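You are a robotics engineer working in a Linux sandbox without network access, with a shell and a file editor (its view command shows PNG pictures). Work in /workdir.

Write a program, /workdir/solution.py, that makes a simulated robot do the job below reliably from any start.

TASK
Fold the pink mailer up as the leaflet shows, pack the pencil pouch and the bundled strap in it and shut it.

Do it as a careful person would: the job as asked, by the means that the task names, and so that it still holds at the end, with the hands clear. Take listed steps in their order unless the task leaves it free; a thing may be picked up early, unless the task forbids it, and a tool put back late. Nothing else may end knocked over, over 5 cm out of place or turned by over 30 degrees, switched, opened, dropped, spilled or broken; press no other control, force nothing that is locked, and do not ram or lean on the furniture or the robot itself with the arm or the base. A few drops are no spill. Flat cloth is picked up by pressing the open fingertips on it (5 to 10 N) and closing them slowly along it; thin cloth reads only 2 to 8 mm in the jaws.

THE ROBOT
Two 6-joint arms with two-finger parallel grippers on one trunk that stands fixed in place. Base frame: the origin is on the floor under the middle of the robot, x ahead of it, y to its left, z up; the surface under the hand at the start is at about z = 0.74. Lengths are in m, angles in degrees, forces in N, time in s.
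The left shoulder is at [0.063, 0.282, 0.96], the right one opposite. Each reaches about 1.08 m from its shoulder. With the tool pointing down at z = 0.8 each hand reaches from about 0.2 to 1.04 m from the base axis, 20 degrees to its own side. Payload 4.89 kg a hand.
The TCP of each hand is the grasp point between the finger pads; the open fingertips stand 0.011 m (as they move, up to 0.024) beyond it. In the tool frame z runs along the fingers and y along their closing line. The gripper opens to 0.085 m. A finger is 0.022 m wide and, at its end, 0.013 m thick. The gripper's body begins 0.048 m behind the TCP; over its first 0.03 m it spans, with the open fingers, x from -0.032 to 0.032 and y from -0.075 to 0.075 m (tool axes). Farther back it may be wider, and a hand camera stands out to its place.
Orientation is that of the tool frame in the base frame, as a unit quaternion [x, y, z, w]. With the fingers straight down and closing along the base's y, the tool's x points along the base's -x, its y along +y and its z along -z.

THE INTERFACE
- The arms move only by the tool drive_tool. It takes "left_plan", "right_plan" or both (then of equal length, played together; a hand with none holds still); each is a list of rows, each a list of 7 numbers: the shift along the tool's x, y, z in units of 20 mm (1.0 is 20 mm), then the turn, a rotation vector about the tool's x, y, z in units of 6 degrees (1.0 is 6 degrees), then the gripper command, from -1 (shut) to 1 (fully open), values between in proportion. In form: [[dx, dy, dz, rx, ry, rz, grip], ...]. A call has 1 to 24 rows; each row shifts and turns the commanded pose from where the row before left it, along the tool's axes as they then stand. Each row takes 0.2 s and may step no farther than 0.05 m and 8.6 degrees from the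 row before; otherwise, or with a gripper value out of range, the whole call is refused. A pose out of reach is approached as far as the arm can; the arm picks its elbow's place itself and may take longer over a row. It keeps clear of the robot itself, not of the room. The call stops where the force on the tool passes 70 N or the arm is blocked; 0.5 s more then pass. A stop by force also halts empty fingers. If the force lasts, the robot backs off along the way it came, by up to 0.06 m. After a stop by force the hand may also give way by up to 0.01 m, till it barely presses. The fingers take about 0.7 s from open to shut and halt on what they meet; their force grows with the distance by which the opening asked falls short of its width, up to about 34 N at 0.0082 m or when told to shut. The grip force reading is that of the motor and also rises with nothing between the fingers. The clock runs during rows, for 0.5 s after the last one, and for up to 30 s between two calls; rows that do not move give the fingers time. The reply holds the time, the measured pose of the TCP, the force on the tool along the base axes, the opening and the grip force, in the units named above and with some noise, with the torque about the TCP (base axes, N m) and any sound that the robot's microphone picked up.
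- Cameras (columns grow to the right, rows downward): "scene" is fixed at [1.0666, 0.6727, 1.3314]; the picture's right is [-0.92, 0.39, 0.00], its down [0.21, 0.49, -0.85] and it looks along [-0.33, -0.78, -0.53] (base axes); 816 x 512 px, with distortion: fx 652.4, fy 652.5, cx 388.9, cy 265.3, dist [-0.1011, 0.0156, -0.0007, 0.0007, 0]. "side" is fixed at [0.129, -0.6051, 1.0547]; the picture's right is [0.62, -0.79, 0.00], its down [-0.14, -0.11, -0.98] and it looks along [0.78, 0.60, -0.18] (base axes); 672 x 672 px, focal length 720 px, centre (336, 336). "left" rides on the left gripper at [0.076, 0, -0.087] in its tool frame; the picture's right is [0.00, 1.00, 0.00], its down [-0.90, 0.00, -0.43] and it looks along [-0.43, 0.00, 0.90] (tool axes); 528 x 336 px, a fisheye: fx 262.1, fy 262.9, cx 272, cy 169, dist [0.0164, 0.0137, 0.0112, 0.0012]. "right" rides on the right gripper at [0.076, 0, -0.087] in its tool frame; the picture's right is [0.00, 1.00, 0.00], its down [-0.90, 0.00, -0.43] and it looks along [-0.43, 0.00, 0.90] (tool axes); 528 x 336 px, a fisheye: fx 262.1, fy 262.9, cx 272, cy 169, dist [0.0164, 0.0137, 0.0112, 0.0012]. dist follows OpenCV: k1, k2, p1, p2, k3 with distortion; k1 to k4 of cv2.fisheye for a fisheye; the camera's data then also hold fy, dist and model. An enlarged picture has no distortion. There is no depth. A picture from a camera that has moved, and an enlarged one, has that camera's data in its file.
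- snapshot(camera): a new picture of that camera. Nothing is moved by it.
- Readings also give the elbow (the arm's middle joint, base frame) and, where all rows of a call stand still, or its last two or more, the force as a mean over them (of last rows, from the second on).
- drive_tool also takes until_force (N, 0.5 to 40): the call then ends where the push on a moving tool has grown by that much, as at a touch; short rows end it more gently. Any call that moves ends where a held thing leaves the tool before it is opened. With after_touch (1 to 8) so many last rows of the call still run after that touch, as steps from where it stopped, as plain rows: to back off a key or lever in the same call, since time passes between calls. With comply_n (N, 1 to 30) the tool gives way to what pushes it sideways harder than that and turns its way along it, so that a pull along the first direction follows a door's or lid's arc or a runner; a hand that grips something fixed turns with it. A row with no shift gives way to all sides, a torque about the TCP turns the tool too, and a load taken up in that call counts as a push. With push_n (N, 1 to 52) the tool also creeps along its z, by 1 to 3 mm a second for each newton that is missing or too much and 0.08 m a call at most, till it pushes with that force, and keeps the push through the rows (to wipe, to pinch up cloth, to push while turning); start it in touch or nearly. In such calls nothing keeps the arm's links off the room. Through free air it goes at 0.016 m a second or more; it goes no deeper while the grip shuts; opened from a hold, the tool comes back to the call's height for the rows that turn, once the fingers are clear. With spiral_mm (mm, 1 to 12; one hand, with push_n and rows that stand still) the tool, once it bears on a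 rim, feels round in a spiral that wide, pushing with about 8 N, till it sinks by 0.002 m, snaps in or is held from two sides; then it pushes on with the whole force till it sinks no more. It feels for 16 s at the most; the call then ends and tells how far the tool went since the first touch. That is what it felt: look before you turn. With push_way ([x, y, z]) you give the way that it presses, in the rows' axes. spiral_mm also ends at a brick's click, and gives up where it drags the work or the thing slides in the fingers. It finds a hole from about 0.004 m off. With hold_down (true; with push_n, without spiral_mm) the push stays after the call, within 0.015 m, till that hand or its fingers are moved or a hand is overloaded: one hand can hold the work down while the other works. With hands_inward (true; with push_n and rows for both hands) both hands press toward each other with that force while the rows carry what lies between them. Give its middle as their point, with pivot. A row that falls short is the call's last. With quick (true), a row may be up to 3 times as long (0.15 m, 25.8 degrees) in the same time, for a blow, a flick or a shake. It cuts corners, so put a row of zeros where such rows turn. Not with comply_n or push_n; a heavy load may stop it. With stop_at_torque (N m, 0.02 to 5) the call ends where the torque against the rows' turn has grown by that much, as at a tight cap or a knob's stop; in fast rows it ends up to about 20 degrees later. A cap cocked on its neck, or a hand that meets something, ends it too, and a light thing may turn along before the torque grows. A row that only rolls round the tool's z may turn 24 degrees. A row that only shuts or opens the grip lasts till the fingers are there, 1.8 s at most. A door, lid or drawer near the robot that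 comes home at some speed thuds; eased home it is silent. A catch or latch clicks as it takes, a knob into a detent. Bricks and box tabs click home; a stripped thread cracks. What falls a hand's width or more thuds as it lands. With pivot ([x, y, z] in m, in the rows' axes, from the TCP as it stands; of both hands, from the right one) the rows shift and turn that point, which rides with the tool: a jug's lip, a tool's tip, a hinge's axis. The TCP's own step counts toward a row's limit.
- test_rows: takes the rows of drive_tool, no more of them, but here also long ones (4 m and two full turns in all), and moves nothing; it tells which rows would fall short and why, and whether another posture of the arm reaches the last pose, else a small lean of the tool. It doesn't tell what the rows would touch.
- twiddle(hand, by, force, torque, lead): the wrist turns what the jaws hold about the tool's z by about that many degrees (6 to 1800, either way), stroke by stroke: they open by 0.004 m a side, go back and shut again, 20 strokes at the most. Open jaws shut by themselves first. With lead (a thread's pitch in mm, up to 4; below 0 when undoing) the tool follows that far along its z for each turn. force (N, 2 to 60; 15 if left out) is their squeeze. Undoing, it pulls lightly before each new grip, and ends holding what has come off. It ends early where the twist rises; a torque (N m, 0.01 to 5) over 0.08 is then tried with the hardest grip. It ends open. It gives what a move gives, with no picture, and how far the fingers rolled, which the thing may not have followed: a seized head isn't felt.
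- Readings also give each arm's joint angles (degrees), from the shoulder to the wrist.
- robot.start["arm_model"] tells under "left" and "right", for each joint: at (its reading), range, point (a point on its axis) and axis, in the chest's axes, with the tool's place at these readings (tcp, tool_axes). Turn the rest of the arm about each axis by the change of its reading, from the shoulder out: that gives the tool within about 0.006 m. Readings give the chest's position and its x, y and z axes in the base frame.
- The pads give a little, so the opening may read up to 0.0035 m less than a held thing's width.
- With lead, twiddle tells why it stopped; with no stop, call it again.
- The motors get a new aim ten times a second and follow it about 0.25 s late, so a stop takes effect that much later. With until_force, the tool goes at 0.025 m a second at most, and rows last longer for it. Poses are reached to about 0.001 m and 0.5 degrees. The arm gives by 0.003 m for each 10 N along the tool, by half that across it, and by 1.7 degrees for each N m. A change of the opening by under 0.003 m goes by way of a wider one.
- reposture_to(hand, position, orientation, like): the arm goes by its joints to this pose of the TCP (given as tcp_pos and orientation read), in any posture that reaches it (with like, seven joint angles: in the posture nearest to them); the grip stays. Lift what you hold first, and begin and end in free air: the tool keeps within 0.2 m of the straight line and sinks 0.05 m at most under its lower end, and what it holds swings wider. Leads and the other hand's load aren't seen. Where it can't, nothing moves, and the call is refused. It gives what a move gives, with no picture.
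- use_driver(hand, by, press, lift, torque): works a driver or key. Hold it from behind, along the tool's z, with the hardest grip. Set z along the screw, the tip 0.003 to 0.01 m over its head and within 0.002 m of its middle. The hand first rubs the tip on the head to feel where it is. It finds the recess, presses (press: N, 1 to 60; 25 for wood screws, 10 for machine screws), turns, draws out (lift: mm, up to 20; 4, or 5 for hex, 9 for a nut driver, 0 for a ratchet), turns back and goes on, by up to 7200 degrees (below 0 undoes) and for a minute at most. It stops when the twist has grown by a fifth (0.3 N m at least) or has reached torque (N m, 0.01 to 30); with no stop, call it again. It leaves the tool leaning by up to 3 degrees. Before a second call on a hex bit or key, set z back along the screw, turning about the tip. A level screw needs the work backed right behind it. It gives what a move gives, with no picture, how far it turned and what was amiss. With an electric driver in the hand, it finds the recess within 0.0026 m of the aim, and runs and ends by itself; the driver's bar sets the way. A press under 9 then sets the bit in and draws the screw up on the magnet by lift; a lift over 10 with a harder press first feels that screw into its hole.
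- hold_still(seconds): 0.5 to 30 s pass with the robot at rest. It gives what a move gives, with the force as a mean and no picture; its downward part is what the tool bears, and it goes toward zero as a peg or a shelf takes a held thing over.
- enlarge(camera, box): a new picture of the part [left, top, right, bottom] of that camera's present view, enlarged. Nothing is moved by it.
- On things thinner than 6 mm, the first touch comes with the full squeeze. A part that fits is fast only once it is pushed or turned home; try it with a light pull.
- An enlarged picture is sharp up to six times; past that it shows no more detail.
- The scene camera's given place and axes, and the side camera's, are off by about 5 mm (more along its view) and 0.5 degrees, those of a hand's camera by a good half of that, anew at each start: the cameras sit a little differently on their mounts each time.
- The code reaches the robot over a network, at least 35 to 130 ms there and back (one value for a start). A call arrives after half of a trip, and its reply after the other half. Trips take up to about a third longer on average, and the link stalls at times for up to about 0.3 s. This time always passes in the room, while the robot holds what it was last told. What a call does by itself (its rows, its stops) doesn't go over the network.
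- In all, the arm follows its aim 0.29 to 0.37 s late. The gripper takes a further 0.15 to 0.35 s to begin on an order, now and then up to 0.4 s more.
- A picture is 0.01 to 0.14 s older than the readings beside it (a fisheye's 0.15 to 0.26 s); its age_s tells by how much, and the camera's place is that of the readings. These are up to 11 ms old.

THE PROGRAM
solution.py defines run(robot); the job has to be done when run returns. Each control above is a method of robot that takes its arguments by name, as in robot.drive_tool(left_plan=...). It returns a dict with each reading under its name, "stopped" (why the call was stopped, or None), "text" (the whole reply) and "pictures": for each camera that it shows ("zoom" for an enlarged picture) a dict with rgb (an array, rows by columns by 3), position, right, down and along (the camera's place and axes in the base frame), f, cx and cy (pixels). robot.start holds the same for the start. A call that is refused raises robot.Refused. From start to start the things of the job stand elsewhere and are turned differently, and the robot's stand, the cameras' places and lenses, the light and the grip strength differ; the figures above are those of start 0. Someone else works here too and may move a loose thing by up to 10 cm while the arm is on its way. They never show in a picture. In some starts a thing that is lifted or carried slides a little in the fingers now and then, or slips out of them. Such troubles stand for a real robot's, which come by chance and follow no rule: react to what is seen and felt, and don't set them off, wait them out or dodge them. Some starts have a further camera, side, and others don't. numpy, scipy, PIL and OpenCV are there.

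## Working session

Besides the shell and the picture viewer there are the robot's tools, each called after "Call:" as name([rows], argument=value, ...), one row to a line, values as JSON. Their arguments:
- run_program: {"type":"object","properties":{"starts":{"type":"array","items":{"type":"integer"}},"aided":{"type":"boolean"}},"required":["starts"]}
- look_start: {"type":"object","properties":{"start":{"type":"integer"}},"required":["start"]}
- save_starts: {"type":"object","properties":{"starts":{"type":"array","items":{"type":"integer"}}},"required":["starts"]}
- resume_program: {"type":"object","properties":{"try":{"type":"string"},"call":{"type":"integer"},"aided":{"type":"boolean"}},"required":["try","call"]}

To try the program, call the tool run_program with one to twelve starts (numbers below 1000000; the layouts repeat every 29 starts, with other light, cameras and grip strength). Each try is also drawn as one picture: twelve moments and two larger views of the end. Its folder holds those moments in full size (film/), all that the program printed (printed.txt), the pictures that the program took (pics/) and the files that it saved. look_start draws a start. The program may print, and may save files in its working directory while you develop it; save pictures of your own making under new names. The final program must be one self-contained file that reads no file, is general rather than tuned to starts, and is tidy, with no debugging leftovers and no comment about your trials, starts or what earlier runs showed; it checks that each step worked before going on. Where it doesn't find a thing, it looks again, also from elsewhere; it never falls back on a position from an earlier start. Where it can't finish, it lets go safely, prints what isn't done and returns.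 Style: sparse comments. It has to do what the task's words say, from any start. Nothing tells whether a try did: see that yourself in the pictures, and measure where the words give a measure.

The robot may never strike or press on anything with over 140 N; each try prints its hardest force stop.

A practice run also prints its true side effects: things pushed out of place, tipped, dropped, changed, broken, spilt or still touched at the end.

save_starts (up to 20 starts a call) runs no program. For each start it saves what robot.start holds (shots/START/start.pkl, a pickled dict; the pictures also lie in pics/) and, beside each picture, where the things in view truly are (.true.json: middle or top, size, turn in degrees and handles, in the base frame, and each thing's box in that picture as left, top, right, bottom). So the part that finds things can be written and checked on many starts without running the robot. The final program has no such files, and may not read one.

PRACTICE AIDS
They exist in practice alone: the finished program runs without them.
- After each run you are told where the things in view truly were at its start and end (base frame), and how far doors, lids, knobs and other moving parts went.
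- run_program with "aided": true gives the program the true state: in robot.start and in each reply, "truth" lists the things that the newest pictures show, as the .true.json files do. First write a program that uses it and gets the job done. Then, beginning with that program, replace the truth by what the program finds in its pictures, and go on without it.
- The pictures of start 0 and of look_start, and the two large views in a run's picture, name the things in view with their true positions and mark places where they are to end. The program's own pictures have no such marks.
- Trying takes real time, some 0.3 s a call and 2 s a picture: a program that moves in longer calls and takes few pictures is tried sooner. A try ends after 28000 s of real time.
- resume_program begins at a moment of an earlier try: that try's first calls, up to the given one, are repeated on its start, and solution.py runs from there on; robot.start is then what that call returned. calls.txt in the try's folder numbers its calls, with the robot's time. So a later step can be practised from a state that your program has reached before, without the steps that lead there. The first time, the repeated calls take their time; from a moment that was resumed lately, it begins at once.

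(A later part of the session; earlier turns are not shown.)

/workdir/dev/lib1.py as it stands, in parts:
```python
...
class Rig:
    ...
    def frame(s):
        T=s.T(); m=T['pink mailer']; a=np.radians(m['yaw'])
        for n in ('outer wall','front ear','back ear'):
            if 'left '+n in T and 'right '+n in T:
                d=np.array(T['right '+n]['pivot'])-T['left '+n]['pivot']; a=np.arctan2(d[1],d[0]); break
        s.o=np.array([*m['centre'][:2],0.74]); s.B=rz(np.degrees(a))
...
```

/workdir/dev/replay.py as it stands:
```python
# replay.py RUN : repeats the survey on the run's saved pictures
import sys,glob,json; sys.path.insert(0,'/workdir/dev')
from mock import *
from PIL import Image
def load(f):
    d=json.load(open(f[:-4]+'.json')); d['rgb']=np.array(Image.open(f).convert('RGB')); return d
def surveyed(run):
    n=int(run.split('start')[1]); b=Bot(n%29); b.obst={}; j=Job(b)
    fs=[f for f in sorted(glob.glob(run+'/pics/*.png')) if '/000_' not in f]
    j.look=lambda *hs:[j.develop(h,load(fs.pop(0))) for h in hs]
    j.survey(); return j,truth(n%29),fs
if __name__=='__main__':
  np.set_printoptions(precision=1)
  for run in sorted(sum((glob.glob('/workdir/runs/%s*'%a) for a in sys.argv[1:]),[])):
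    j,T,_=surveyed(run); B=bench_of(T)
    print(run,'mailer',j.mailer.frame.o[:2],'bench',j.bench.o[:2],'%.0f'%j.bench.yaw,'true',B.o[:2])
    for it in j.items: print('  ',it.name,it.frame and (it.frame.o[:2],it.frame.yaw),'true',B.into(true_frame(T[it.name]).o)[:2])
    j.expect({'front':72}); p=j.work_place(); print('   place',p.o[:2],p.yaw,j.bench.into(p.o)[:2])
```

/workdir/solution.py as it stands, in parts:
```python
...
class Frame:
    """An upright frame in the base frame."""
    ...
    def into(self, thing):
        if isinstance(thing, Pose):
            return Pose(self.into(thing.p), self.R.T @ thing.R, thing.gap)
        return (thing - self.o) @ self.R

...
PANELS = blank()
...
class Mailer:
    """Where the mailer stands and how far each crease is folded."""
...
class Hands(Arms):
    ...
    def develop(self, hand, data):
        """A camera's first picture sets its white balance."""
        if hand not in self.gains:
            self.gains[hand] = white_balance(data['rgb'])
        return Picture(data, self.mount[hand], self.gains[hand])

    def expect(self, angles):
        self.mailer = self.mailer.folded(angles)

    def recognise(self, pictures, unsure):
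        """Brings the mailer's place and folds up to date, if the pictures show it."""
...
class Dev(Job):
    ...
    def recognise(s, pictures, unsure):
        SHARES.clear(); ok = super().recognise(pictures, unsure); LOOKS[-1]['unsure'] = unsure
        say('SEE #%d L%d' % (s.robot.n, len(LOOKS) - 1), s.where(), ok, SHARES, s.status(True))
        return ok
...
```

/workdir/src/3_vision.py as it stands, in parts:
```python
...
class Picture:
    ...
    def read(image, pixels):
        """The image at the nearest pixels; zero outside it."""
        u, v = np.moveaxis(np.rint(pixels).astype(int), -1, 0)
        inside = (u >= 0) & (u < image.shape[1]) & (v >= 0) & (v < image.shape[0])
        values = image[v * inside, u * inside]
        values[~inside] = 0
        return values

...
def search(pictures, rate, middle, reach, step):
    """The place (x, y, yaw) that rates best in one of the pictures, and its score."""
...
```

```bash
cd /workdir; cp tmp/final_v5.py solution.py
cat > tmp/t3.py <<'E'
import sys; sys.path.insert(0,'/workdir/dev')
from replay import *
np.set_printoptions(precision=1,suppress=True)
run='/workdir/runs/088_start200180'
j,T,fs=surveyed(run); print('bench',j.bench.o,j.bench.yaw,j.mount)
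def P(*ns): return [j.develop(n.split('_')[1],load(f'{run}/pics/{n}.png')) for n in ns]
A=dict.fromkeys(PANELS,90.); A.update({'base':0,'front':87,'back':86,'lid':5,'tuck':0,'left wing':0,'right wing':0})
j.mailer=Mailer(Frame(606,-146,-90),A)
for ns,exp,uns in ((('279_left','280_right'),{},['lid','back']),(('344_left','345_right'),{},['lid','back']),(('365_left','366_right'),{'tuck':60,'left wing':90},['back','tuck','left wing']),(('383_left','384_right'),{'right wing':90},['right wing','lid','back','tuck']),
   (('407_left','408_right'),{},['lid','tuck']),(('419_right',),{'lid':12},['lid','tuck']),(('437_left','438_right'),{},['lid','tuck']),(('461_left','462_right'),{},['lid','tuck']),(('484_left','485_right'),{},['lid','tuck']),(('507_left','508_right'),{},['lid','tuck']),(('530_left','531_right'),{},['lid','tuck'])):
    j.expect(exp); ok=j.recognise(P(*ns),uns); m=j.mailer
    print(ns,ok,m.frame.o[:2],'%.1f'%m.frame.yaw,'bench',j.bench.into(m.frame.o)[:2],{k:round(m.angle[k]) for k in ('back','lid','tuck','left wing','right wing')})
E
python tmp/t3.py; sed -n '/STEP 11/,$p' runs/089_start200180/log.txt | cut -c1-200 | sed 's/lfe=[0-9]* lbe=[0-9]*//; s/lo=.*li=[0-9]*//; s/rfe=[0-9]*//; s/rbe=[0-9]*//; s/ro=.*ri=[0-9]*//'
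```

```text
bench [530.6 187.4 740. ] -89.49843277068585 {'left': array([ 1.5, -0.8,  5.1,  0.2,  0.1,  0.3]), 'right': array([ 0.1,  0.6,  0.8, -0.2,  0.4,  0.1])}
('279_left', '280_right') True [ 612.7 -150.7] -91.0 bench [338.8  79.1] {'back': 85, 'lid': 2, 'tuck': 0, 'left wing': 0, 'right wing': 0}
('344_left', '345_right') True [ 612.5 -151. ] -91.0 bench [339.1  79. ] {'back': 85, 'lid': 2, 'tuck': 0, 'left wing': 0, 'right wing': 0}
('365_left', '366_right') True [ 614.5 -152.2] -91.1 bench [340.3  80.9] {'back': 86, 'lid': 2, 'tuck': 60, 'left wing': 84, 'right wing': 0}
('383_left', '384_right') True [ 617.2 -153.5] -90.2 bench [341.6  83.7] {'back': 85, 'lid': 0, 'tuck': 60, 'left wing': 84, 'right wing': 86}
('407_left', '408_right') True [ 604.8 -155.5] -97.4 bench [343.6  71.3] {'back': 85, 'lid': 20, 'tuck': 63, 'left wing': 84, 'right wing': 86}
('419_right',) True [ 606.3 -155.7] -96.2 bench [343.7  72.7] {'back': 85, 'lid': 1, 'tuck': 63, 'left wing': 84, 'right wing': 86}
('437_left', '438_right') True [ 589.7 -156.5] -106.2 bench [344.4  56.1] {'back': 85, 'lid': 18, 'tuck': 73, 'left wing': 84, 'right wing': 86}
('461_left', '462_right') True [ 579.  -154.7] -112.0 bench [342.6  45.5] {'back': 85, 'lid': 16, 'tuck': 75, 'left wing': 84, 'right wing': 86}
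('484_left', '485_right') True [ 567.8 -152.1] -118.5 bench [339.8  34.2] {'back': 85, 'lid': 15, 'tuck': 75, 'left wing': 84, 'right wing': 86}
('507_left', '508_right') True [ 554.4 -146.9] -126.3 bench [334.5  20.9] {'back': 85, 'lid': 15, 'tuck': 78, 'left wing': 84, 'right wing': 86}
('530_left', '531_right') True [ 541.7 -140.7] -133.5 bench [328.2   8.2] {'back': 85, 'lid': 16, 'tuck': 80, 'left wing': 84, 'right wing': 86}
STEP 11 folding the other wing #278 t557
  #279 second_wing:1372 l [-90. -56.  94.] w28.5 F [0. 1. 1.] box -0.6 0.5 y-0.7 t0 | f=86 b=86 t=58  lw=90  rt=94  
  #280 second_wing:1372 l [-85.  -8.  42.] w28.5 F [-0. -0. -0.] box -0.6 0.5 y-0.7 t0 | f=86 b=86 t=58  lw=90  rt=94 ri=85  
  #281 second_wing:1373 l [-85.  -8.  42.] w9.7 F [-0. -0.  0.] box 2.4 0.6 y-0.7 t0 | f=86 b=86 t=58  lw=90  rt=94 ri=85  
  #282 second_wing:1373 l [-88.  -8.  44.] w9.7 F [-0.  0. -2.] box -0.6 1.5 y-0.7 t0 | f=86 b=86 t=58  lw=90  rt=94 ri=85  
  #283 second_wing:1374 l [-89.  -7.  42.] w9.7 F [-1. -0. -0.] box -0.6 2.5 y0.3 t1 | f=86 b=86 t=58  lw=90  rt=94 ri=85  
  #284 second_wing:1375 r [221. -31. 170.] w0.0 F [ 0.  0. -0.] box -0.6 2.5 y0.3 t1 | f=86 b=86 t=58  lw=90  rt=94 ri=85  
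  #285 second_wing:1376/fold_wing:1347 r [169.  88. 142.] w0.0 F [-0. -0.  0.] box -0.6 1.5 y0.3 t1 | f=86 b=86 t=58  lw=90  rt=94  
  #286 second_wing:1376/fold_wing:1347 r [117.  89. 110.] w0.0 F [0. 0. 1.] box -0.6 2.5 y0.0 t1 | f=86 b=86  lw=90   ro=90 rt=94  
  #287 second_wing:1376/fold_wing:1348 r [ 43.  48. 103.] w0.0 F [ 1. -1. -1.] box -0.6 3.5 y0.3 t1 | l=-5  lw=90   rw=165   
  #288 second_wing:1376/fold_wing:1349 r [146.  32. 135.] w0.0 F [-0.  1. -0.] box -0.6 2.5 y0.3 t1 | f=86 b=86  lw=90   rw=85 rt=94  
  #289 second_wing:1377 l [-88.  -8.  43.] w9.7 F [ 0. -0.  0.] box -0.6 1.5 y0.3 t0 | f=86 b=86  lw=90   rw=85 rt=94  
  #290 second_wing:1378 l [-88.  -8.  43.] w28.6 F [-0. -0. -1.] box -0.6 1.5 y0.3 t0 | f=86 b=86  lw=90   rw=85 rt=94  
  #291 second_wing:1378 l [-89. -68. 111.] w28.6 F [-0.  0. -0.] box -0.6 1.5 y0.6 t0 | f=86  lw=90   rw=85   
  #292 second_wing:1379 l [-220.  -28.  170.] w0.0 F [-0.  0.  0.] box -0.6 1.5 y0.6 t0 | lfe=89 lw=90    rw=85   
SEE #295 L32 second_wing:1379 True [0.9, 0.89] box -0.5 -0.0 y-0.4 t0 | lfe=89 lw=90(85)    rw=85(92) (90)
STEP 12 shutting the lid #295 t595
  #297 shut:1432/tuck_in:1412 l [-93.  -0.  67.] w0.0 F [-1. -0.  0.] box -0.5 -0.0 y-0.7 t0 | f=86 b=86 t=58  lw=90  rw=85 rt=94  
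  #298 shut:1432/tuck_in:1412 l [-96.   0.  59.] w0.0 F [-2.  1.  0.] box -0.5 -0.0 y-0.7 t0 | f=86 b=86 t=58  lw=90  rw=85 rt=94  stopped in row 5 (left hand): the force
  #299 shut:1432/tuck_in:1412 l [-95.   0.  59.] w0.0 F [-1. -4. 16.] box -0.5 1.0 y-0.7 t0 | f=86 b=86 t=58  lw=90  rw=85 rt=94  
  #301 shut:1432/tuck_in:1417 r [ 23.  60. 234.] w31.5 F [-0. -1. -0.] box -0.5 1.0 y-0.7 t0 | f=86 b=86 t=58  lw=90  rw=85 rt=94  
  #302 shut:1432/tuck_in:1417 r [ 22.  59. 204.] w31.5 F [-1.  0. -0.] box -0.5 1.0 y-0.7 t0 | f=86 b=86 t=58  lw=90  rw=85 rt=94  
  #303 shut:1432/tuck_in:1418 r [ 22.  53. 161.] w31.5 F [ 1. -1.  4.] box -0.5 1.0 y-0.7 t0 | f=86 b=86 t=103  lw=90  rw=85 rt=94  
  #304 shut:1432/tuck_in:1419 r [ 22.  -1. 131.] w32.4 F [-2. -1.  4.] box -0.5 1.0 y-0.7 t0 | f=86 b=87 l=34 t=107  lw=90  rw=85 rt=94  
  #305 shut:1432/tuck_in:1420 r [ 21. -19. 107.] w32.7 F [ 1. -4.  5.] box -0.5 1.0 y-0.7 t0 | f=86 l=53 t=107  lw=90   rw=88 rt=94  
  #306 shut:1432/tuck_in:1421 r [ 21. -32.  79.] w32.7 F [-1. -1.  2.] box -0.5 1.0 y-0.7 t0 | f=86 l=74 t=97  lw=90   rw=88 rt=94  
  #307 shut:1432/tuck_in:1422 r [ 22. -34.  63.] w31.5 F [1. 0. 5.] box -0.5 1.0 y-0.7 t0 | f=86 l=95 t=84  lw=90   rw=89 rt=94  
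  #308 shut:1432/tuck_in:1423 r [ 21. -36. 150.] w31.5 F [-1.  0.  0.] box -0.5 1.0 y-0.7 t0 | f=86 b=87 l=95 t=84  lw=90  rw=89 rt=94  
  #309 shut:1432/tuck_in:1424 l [-96.   2. 128.] w0.0 F [-0.  1.  0.] box -0.5 1.0 y-0.7 t0 | f=86 l=95 t=84  lw=90   rw=89 rt=94  
  #311 shut:1432/tuck_in:1426 l [-220.  -31.  171.] w0.0 F [ 0. -0.  0.] box -0.5 1.0 y-0.7 t0 | f=86 b=87 l=95 t=84 lw=90 lt=91   rw=89   
  #312 shut:1433 r [  1. -20.  68.] w0.1 F [1. 0. 1.] box -0.5 1.0 y-0.7 t0 | f=86 b=87 l=95 t=84 lfe=89 lw=90 lt=91 li=88  rw=89 rt=94 ri=86  
  #313 shut:1433 r [ -0. -23.  59.] w0.1 F [-1.  0. -0.] box -0.5 1.0 y-0.7 t0 | f=86 b=87 l=95 t=84 lfe=89 lw=90 lt=91 li=88  rw=89 rt=94 ri=86  stopped in row 6 (right hand): the force on the 
  #314 shut:1433 r [ -0. -22.  58.] w0.1 F [ 2. -2. 10.] box -0.5 1.0 y-0.7 t0 | f=86 b=87 l=96 t=84 lfe=89 lw=90 lt=91 li=88  rw=89 rt=94 ri=86  
  #315 shut:1434 r [ -1. -27.  58.] w0.1 F [ 2.  6. 13.] box -0.5 1.0 y-0.7 t0 | f=86 b=91 l=91 t=88 lfe=89 lw=90 lt=91 li=89  rw=89 rt=94 ri=86  
  #316 shut:1436 r [ -1. -31.  66.] w0.1 F [1. 0. 1.] box -0.5 -0.0 y-0.7 t0 | f=86 b=91 l=91 t=88 lfe=89 lw=90 lt=91 li=89  rw=89 rt=94 ri=86  
  #317 shut:1437 r [ -1. -32. 135.] w0.1 F [ 0.  0. -0.] box -0.5 -0.0 y-0.7 t0 | f=86 b=91 l=91 t=88 lfe=89 lw=90 lt=91 li=89  rw=89 rt=94 ri=86  
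  #319 shut:1438 l [-220.  -31.  170.] w0.0 F [0. 1. 0.] box -0.5 -0.0 y-0.7 t0 |  lw=90   rw=89   
SEE #322 L33 shut:1438 True [0.82, 0.83] box -0.1 0.2 y-0.4 t0 |  lw=90   rw=89 (90)
END real 1154
```

```bash
cd /workdir; python - <<'E'
from PIL import Image,ImageDraw
N=['383_left','384_right','407_left','408_right','419_right','437_left','438_right','461_left']
M=Image.new('RGB',(1600,800)); D=ImageDraw.Draw(M)
for i,n in enumerate(N):
    M.paste(Image.open(f'runs/088_start200180/pics/{n}.png').crop((170,0,370,200)).resize((400,400),Image.LANCZOS),(i%4*400,i//4*400)); D.text((i%4*400+3,i//4*400+3),n,fill=(255,255,0))
M.save('tmp/m.png')
E
```

```text
(no output)
```

View /workdir/tmp/m.png

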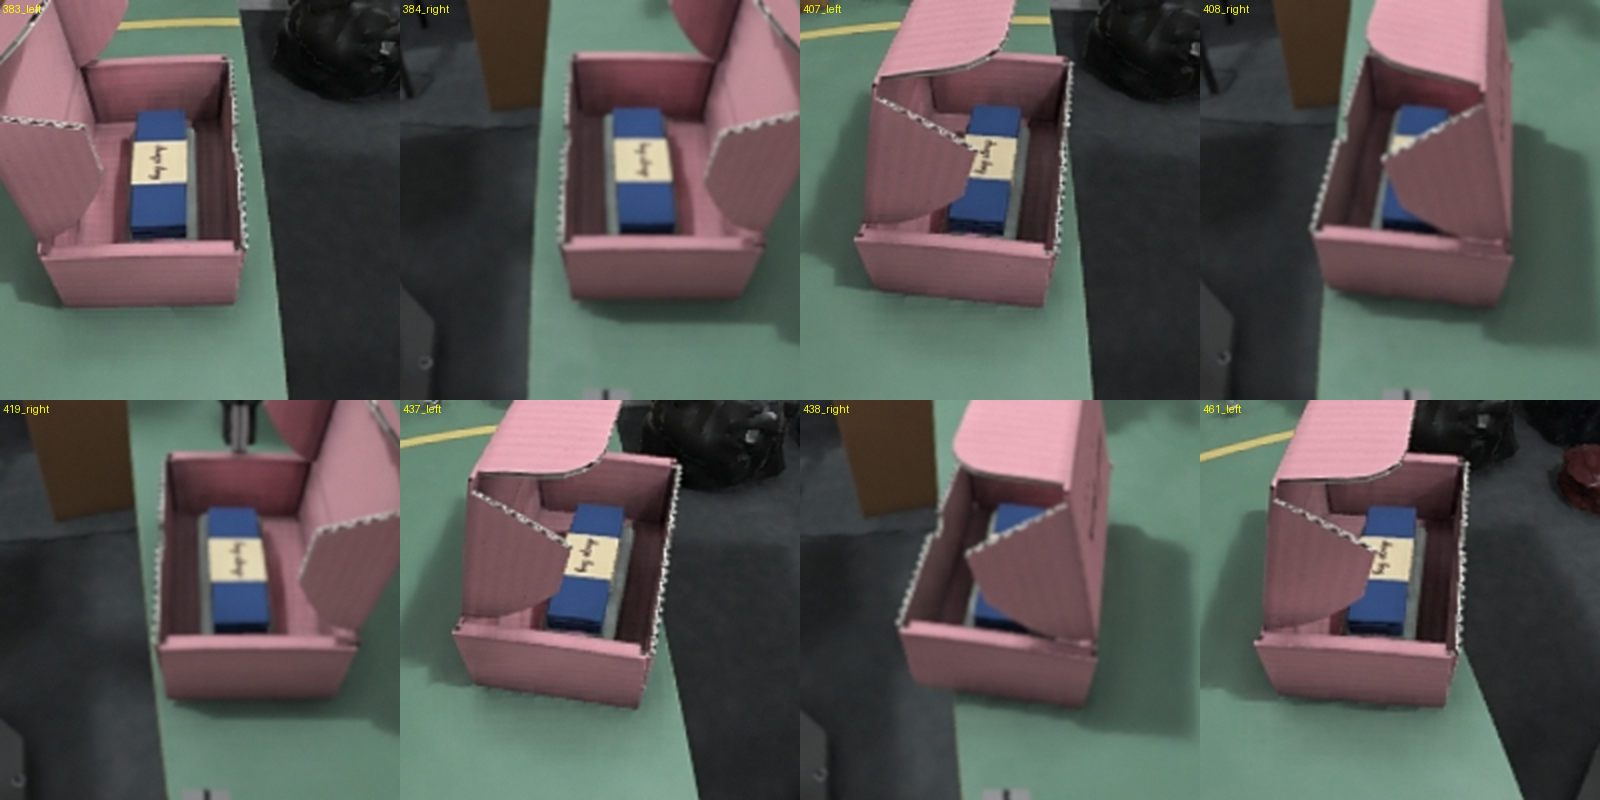

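```bash
cd /workdir
cat > dev/wings.py <<'E'
import re,glob,sys
for f in sorted(sum((glob.glob('/workdir/runs/%s*/log.txt'%a) for a in sys.argv[1:]),[])):
    L=open(f).read().split('\n'); out=f.split('/')[-2]
    for st in 'first_flaps','second_wing':
        idx=[i for i,l in enumerate(L) if l.startswith('  #') and 'fold_wing' in l and (st in l or st[1:] in l)]
        if len(idx)<4: continue
        a,b=L[idx[-2]],L[idx[-1]]; h=a.split()[2]
        g=lambda l,k:(re.search(r' %s=(-?\d+)'%k,l) or [0,'.'])[1]
        out+='  | %s max %s l %s b %s Y %s yaw %s F %s rest %s'%(h,g(a,h+'w'),g(a,'l'),g(a,'b'),a.split('box ')[1].split()[1],a.split('box ')[1].split()[2],a.split('F [')[1].split(']')[0].replace('.',''),g(b,h+'w'))
    print(out)
E
python dev/wings.py 072 075 077 087 089
```

```text
072_start45  | r max 172 l . b 87 Y 5.0 yaw y1.4 F  3 -3 -0 rest 91  | l max 164 l -5 b . Y -0.9 yaw y-1.0 F -1 -2 -0 rest 85
072_start59  | r max 170 l . b 86 Y 2.3 yaw y0.3 F  0 -2 -1 rest 88  | l max 172 l -5 b . Y 0.9 yaw y-0.6 F -1 -1  0 rest 89
072_start68  | l max 172 l . b 85 Y 2.2 yaw y-1.3 F -1 -3  0 rest 90  | r max 165 l -5 b . Y 1.7 yaw y0.5 F  1 -1 -0 rest 85
072_start72  | l max 172 l . b 86 Y 2.6 yaw y-2.0 F -3 -4 -0 rest 90  | r max 172 l -5 b . Y 0.3 yaw y0.7 F  0 -2 -0 rest 89
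075_start22  | l max 172 l . b 86 Y 1.7 yaw y-1.3 F  0 -2  1 rest 90  | r max 159 l -5 b . Y 3.9 yaw y0.6 F  1 -1 -1 rest 82
075_start23  | r max 172 l . b 87 Y 2.2 yaw y1.3 F  1 -3  1 rest 90  | l max 167 l -5 b . Y 2.5 yaw y-0.6 F -1 -1 -1 rest 87
075_start42  | l max 172 l . b 86 Y 2.2 yaw y-2.0 F -2 -2  0 rest 89  | r max 163 l -6 b . Y 1.8 yaw y0.7 F  1 -1 -1 rest 84
075_start51  | l max 172 l . b 87 Y 3.8 yaw y-2.2 F -3 -3  1 rest 90  | r max 166 l -5 b . Y 1.1 yaw y0.4 F  0 -2 -1 rest 86
077_start107  | r max 172 l . b 86 Y 2.4 yaw y1.5 F  1 -4 -0 rest 90  | l max 166 l -5 b . Y 3.0 yaw y-1.2 F  1 -1 -0 rest 86
077_start112  | l max 172 l . b 86 Y 1.5 yaw y-2.2 F -2 -5  2 rest 90  | r max 165 l -5 b . Y 0.4 yaw y0.5 F  1 -2 -0 rest 85
077_start53  | r max 172 l . b 85 Y 1.5 yaw y1.5 F  2 -3  0 rest 90  | l max 172 l -4 b . Y 1.6 yaw y-0.9 F -0 -2 -0 rest 89
077_start71  | l max 172 l 2 b 86 Y 3.5 yaw y-1.4 F -1 -3 -0 rest 90  | r max 160 l -5 b . Y 0.4 yaw y0.5 F -0 -0  0 rest 83
077_start87  | r max 172 l . b 86 Y 1.4 yaw y0.9 F  1 -3 -0 rest 90  | l max 168 l -5 b . Y 2.6 yaw y-0.7 F -1 -1 -0 rest 88
077_start94  | r max 172 l 2 b 86 Y 4.9 yaw y2.6 F  3 -5  0 rest 90  | l max 164 l -5 b . Y 2.3 yaw y-0.7 F -0 -0 -1 rest 85
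087_start1009  | r max 172 l . b 87 Y 1.9 yaw y0.9 F  2 -3 -1 rest 90  | l max 165 l -6 b . Y 2.8 yaw y-1.0 F  0 -2  0 rest 86
087_start1025  | l max 169 l . b 86 Y 2.3 yaw y-0.2 F -0 -2 -1 rest 87  | r max 162 l -5 b . Y 2.2 yaw y0.3 F  1 -1  1 rest 84
087_start1030  | r max 172 l . b 86 Y 1.4 yaw y0.8 F  2 -4 -0 rest 90  | l max 166 l -5 b . Y 0.9 yaw y-0.6 F -0 -2 -0 rest 86
087_start1035  | r max 172 l . b 86 Y 2.4 yaw y1.7 F  2 -3  1 rest 90  | l max 163 l -5 b . Y 1.1 yaw y-1.0 F  1 -2 -1 rest 85
087_start1053  | r max 172 l 1 b 87 Y 4.2 yaw y1.7 F  2 -4  1 rest 90  | l max 166 l -5 b . Y -0.3 yaw y-0.8 F -2 -2  0 rest 85
087_start1063  | r max 172 l . b 86 Y 2.3 yaw y1.0 F  1 -3  1 rest 90  | l max 167 l -5 b . Y 0.1 yaw y-0.5 F -0 -3 -0 rest 86
087_start1084  | r max 172 l . b 87 Y 2.2 yaw y1.7 F  0 -3 -2 rest 90  | l max 162 l -6 b . Y 0.9 yaw y-0.7 F  1 -1  0 rest 83
087_start485474  | r max 170 l . b 87 Y -1.0 yaw y0.4 F -1 -1  1 rest 88  | l max 163 l -6 b . Y 3.6 yaw y-0.1 F  1 -2 -0 rest 84
089_start150  | r max 172 l . b 86 Y 1.6 yaw y0.9 F  0 -3  2 rest 89  | l max 160 l -6 b . Y 2.5 yaw y-0.7 F -0 -2  0 rest 82
089_start200180  | l max 172 l . b 86 Y 1.9 yaw y-1.1 F -2 -2  0 rest 90  | r max 165 l -5 b . Y 3.5 yaw y0.3 F  1 -1 -1 rest 85
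```

```bash
cd /workdir; wc -l src/*.py; ls runs | tail -8
```

```text
  236 src/1_geometry.py
  145 src/2_motion.py
  252 src/3_vision.py
  177 src/4_hands.py
  669 src/5_job.py
 1479 total
088_start504908
088_start565005
088_start565194
088_start724748
088_start813455
088_start860324
089_start150
089_start200180
```

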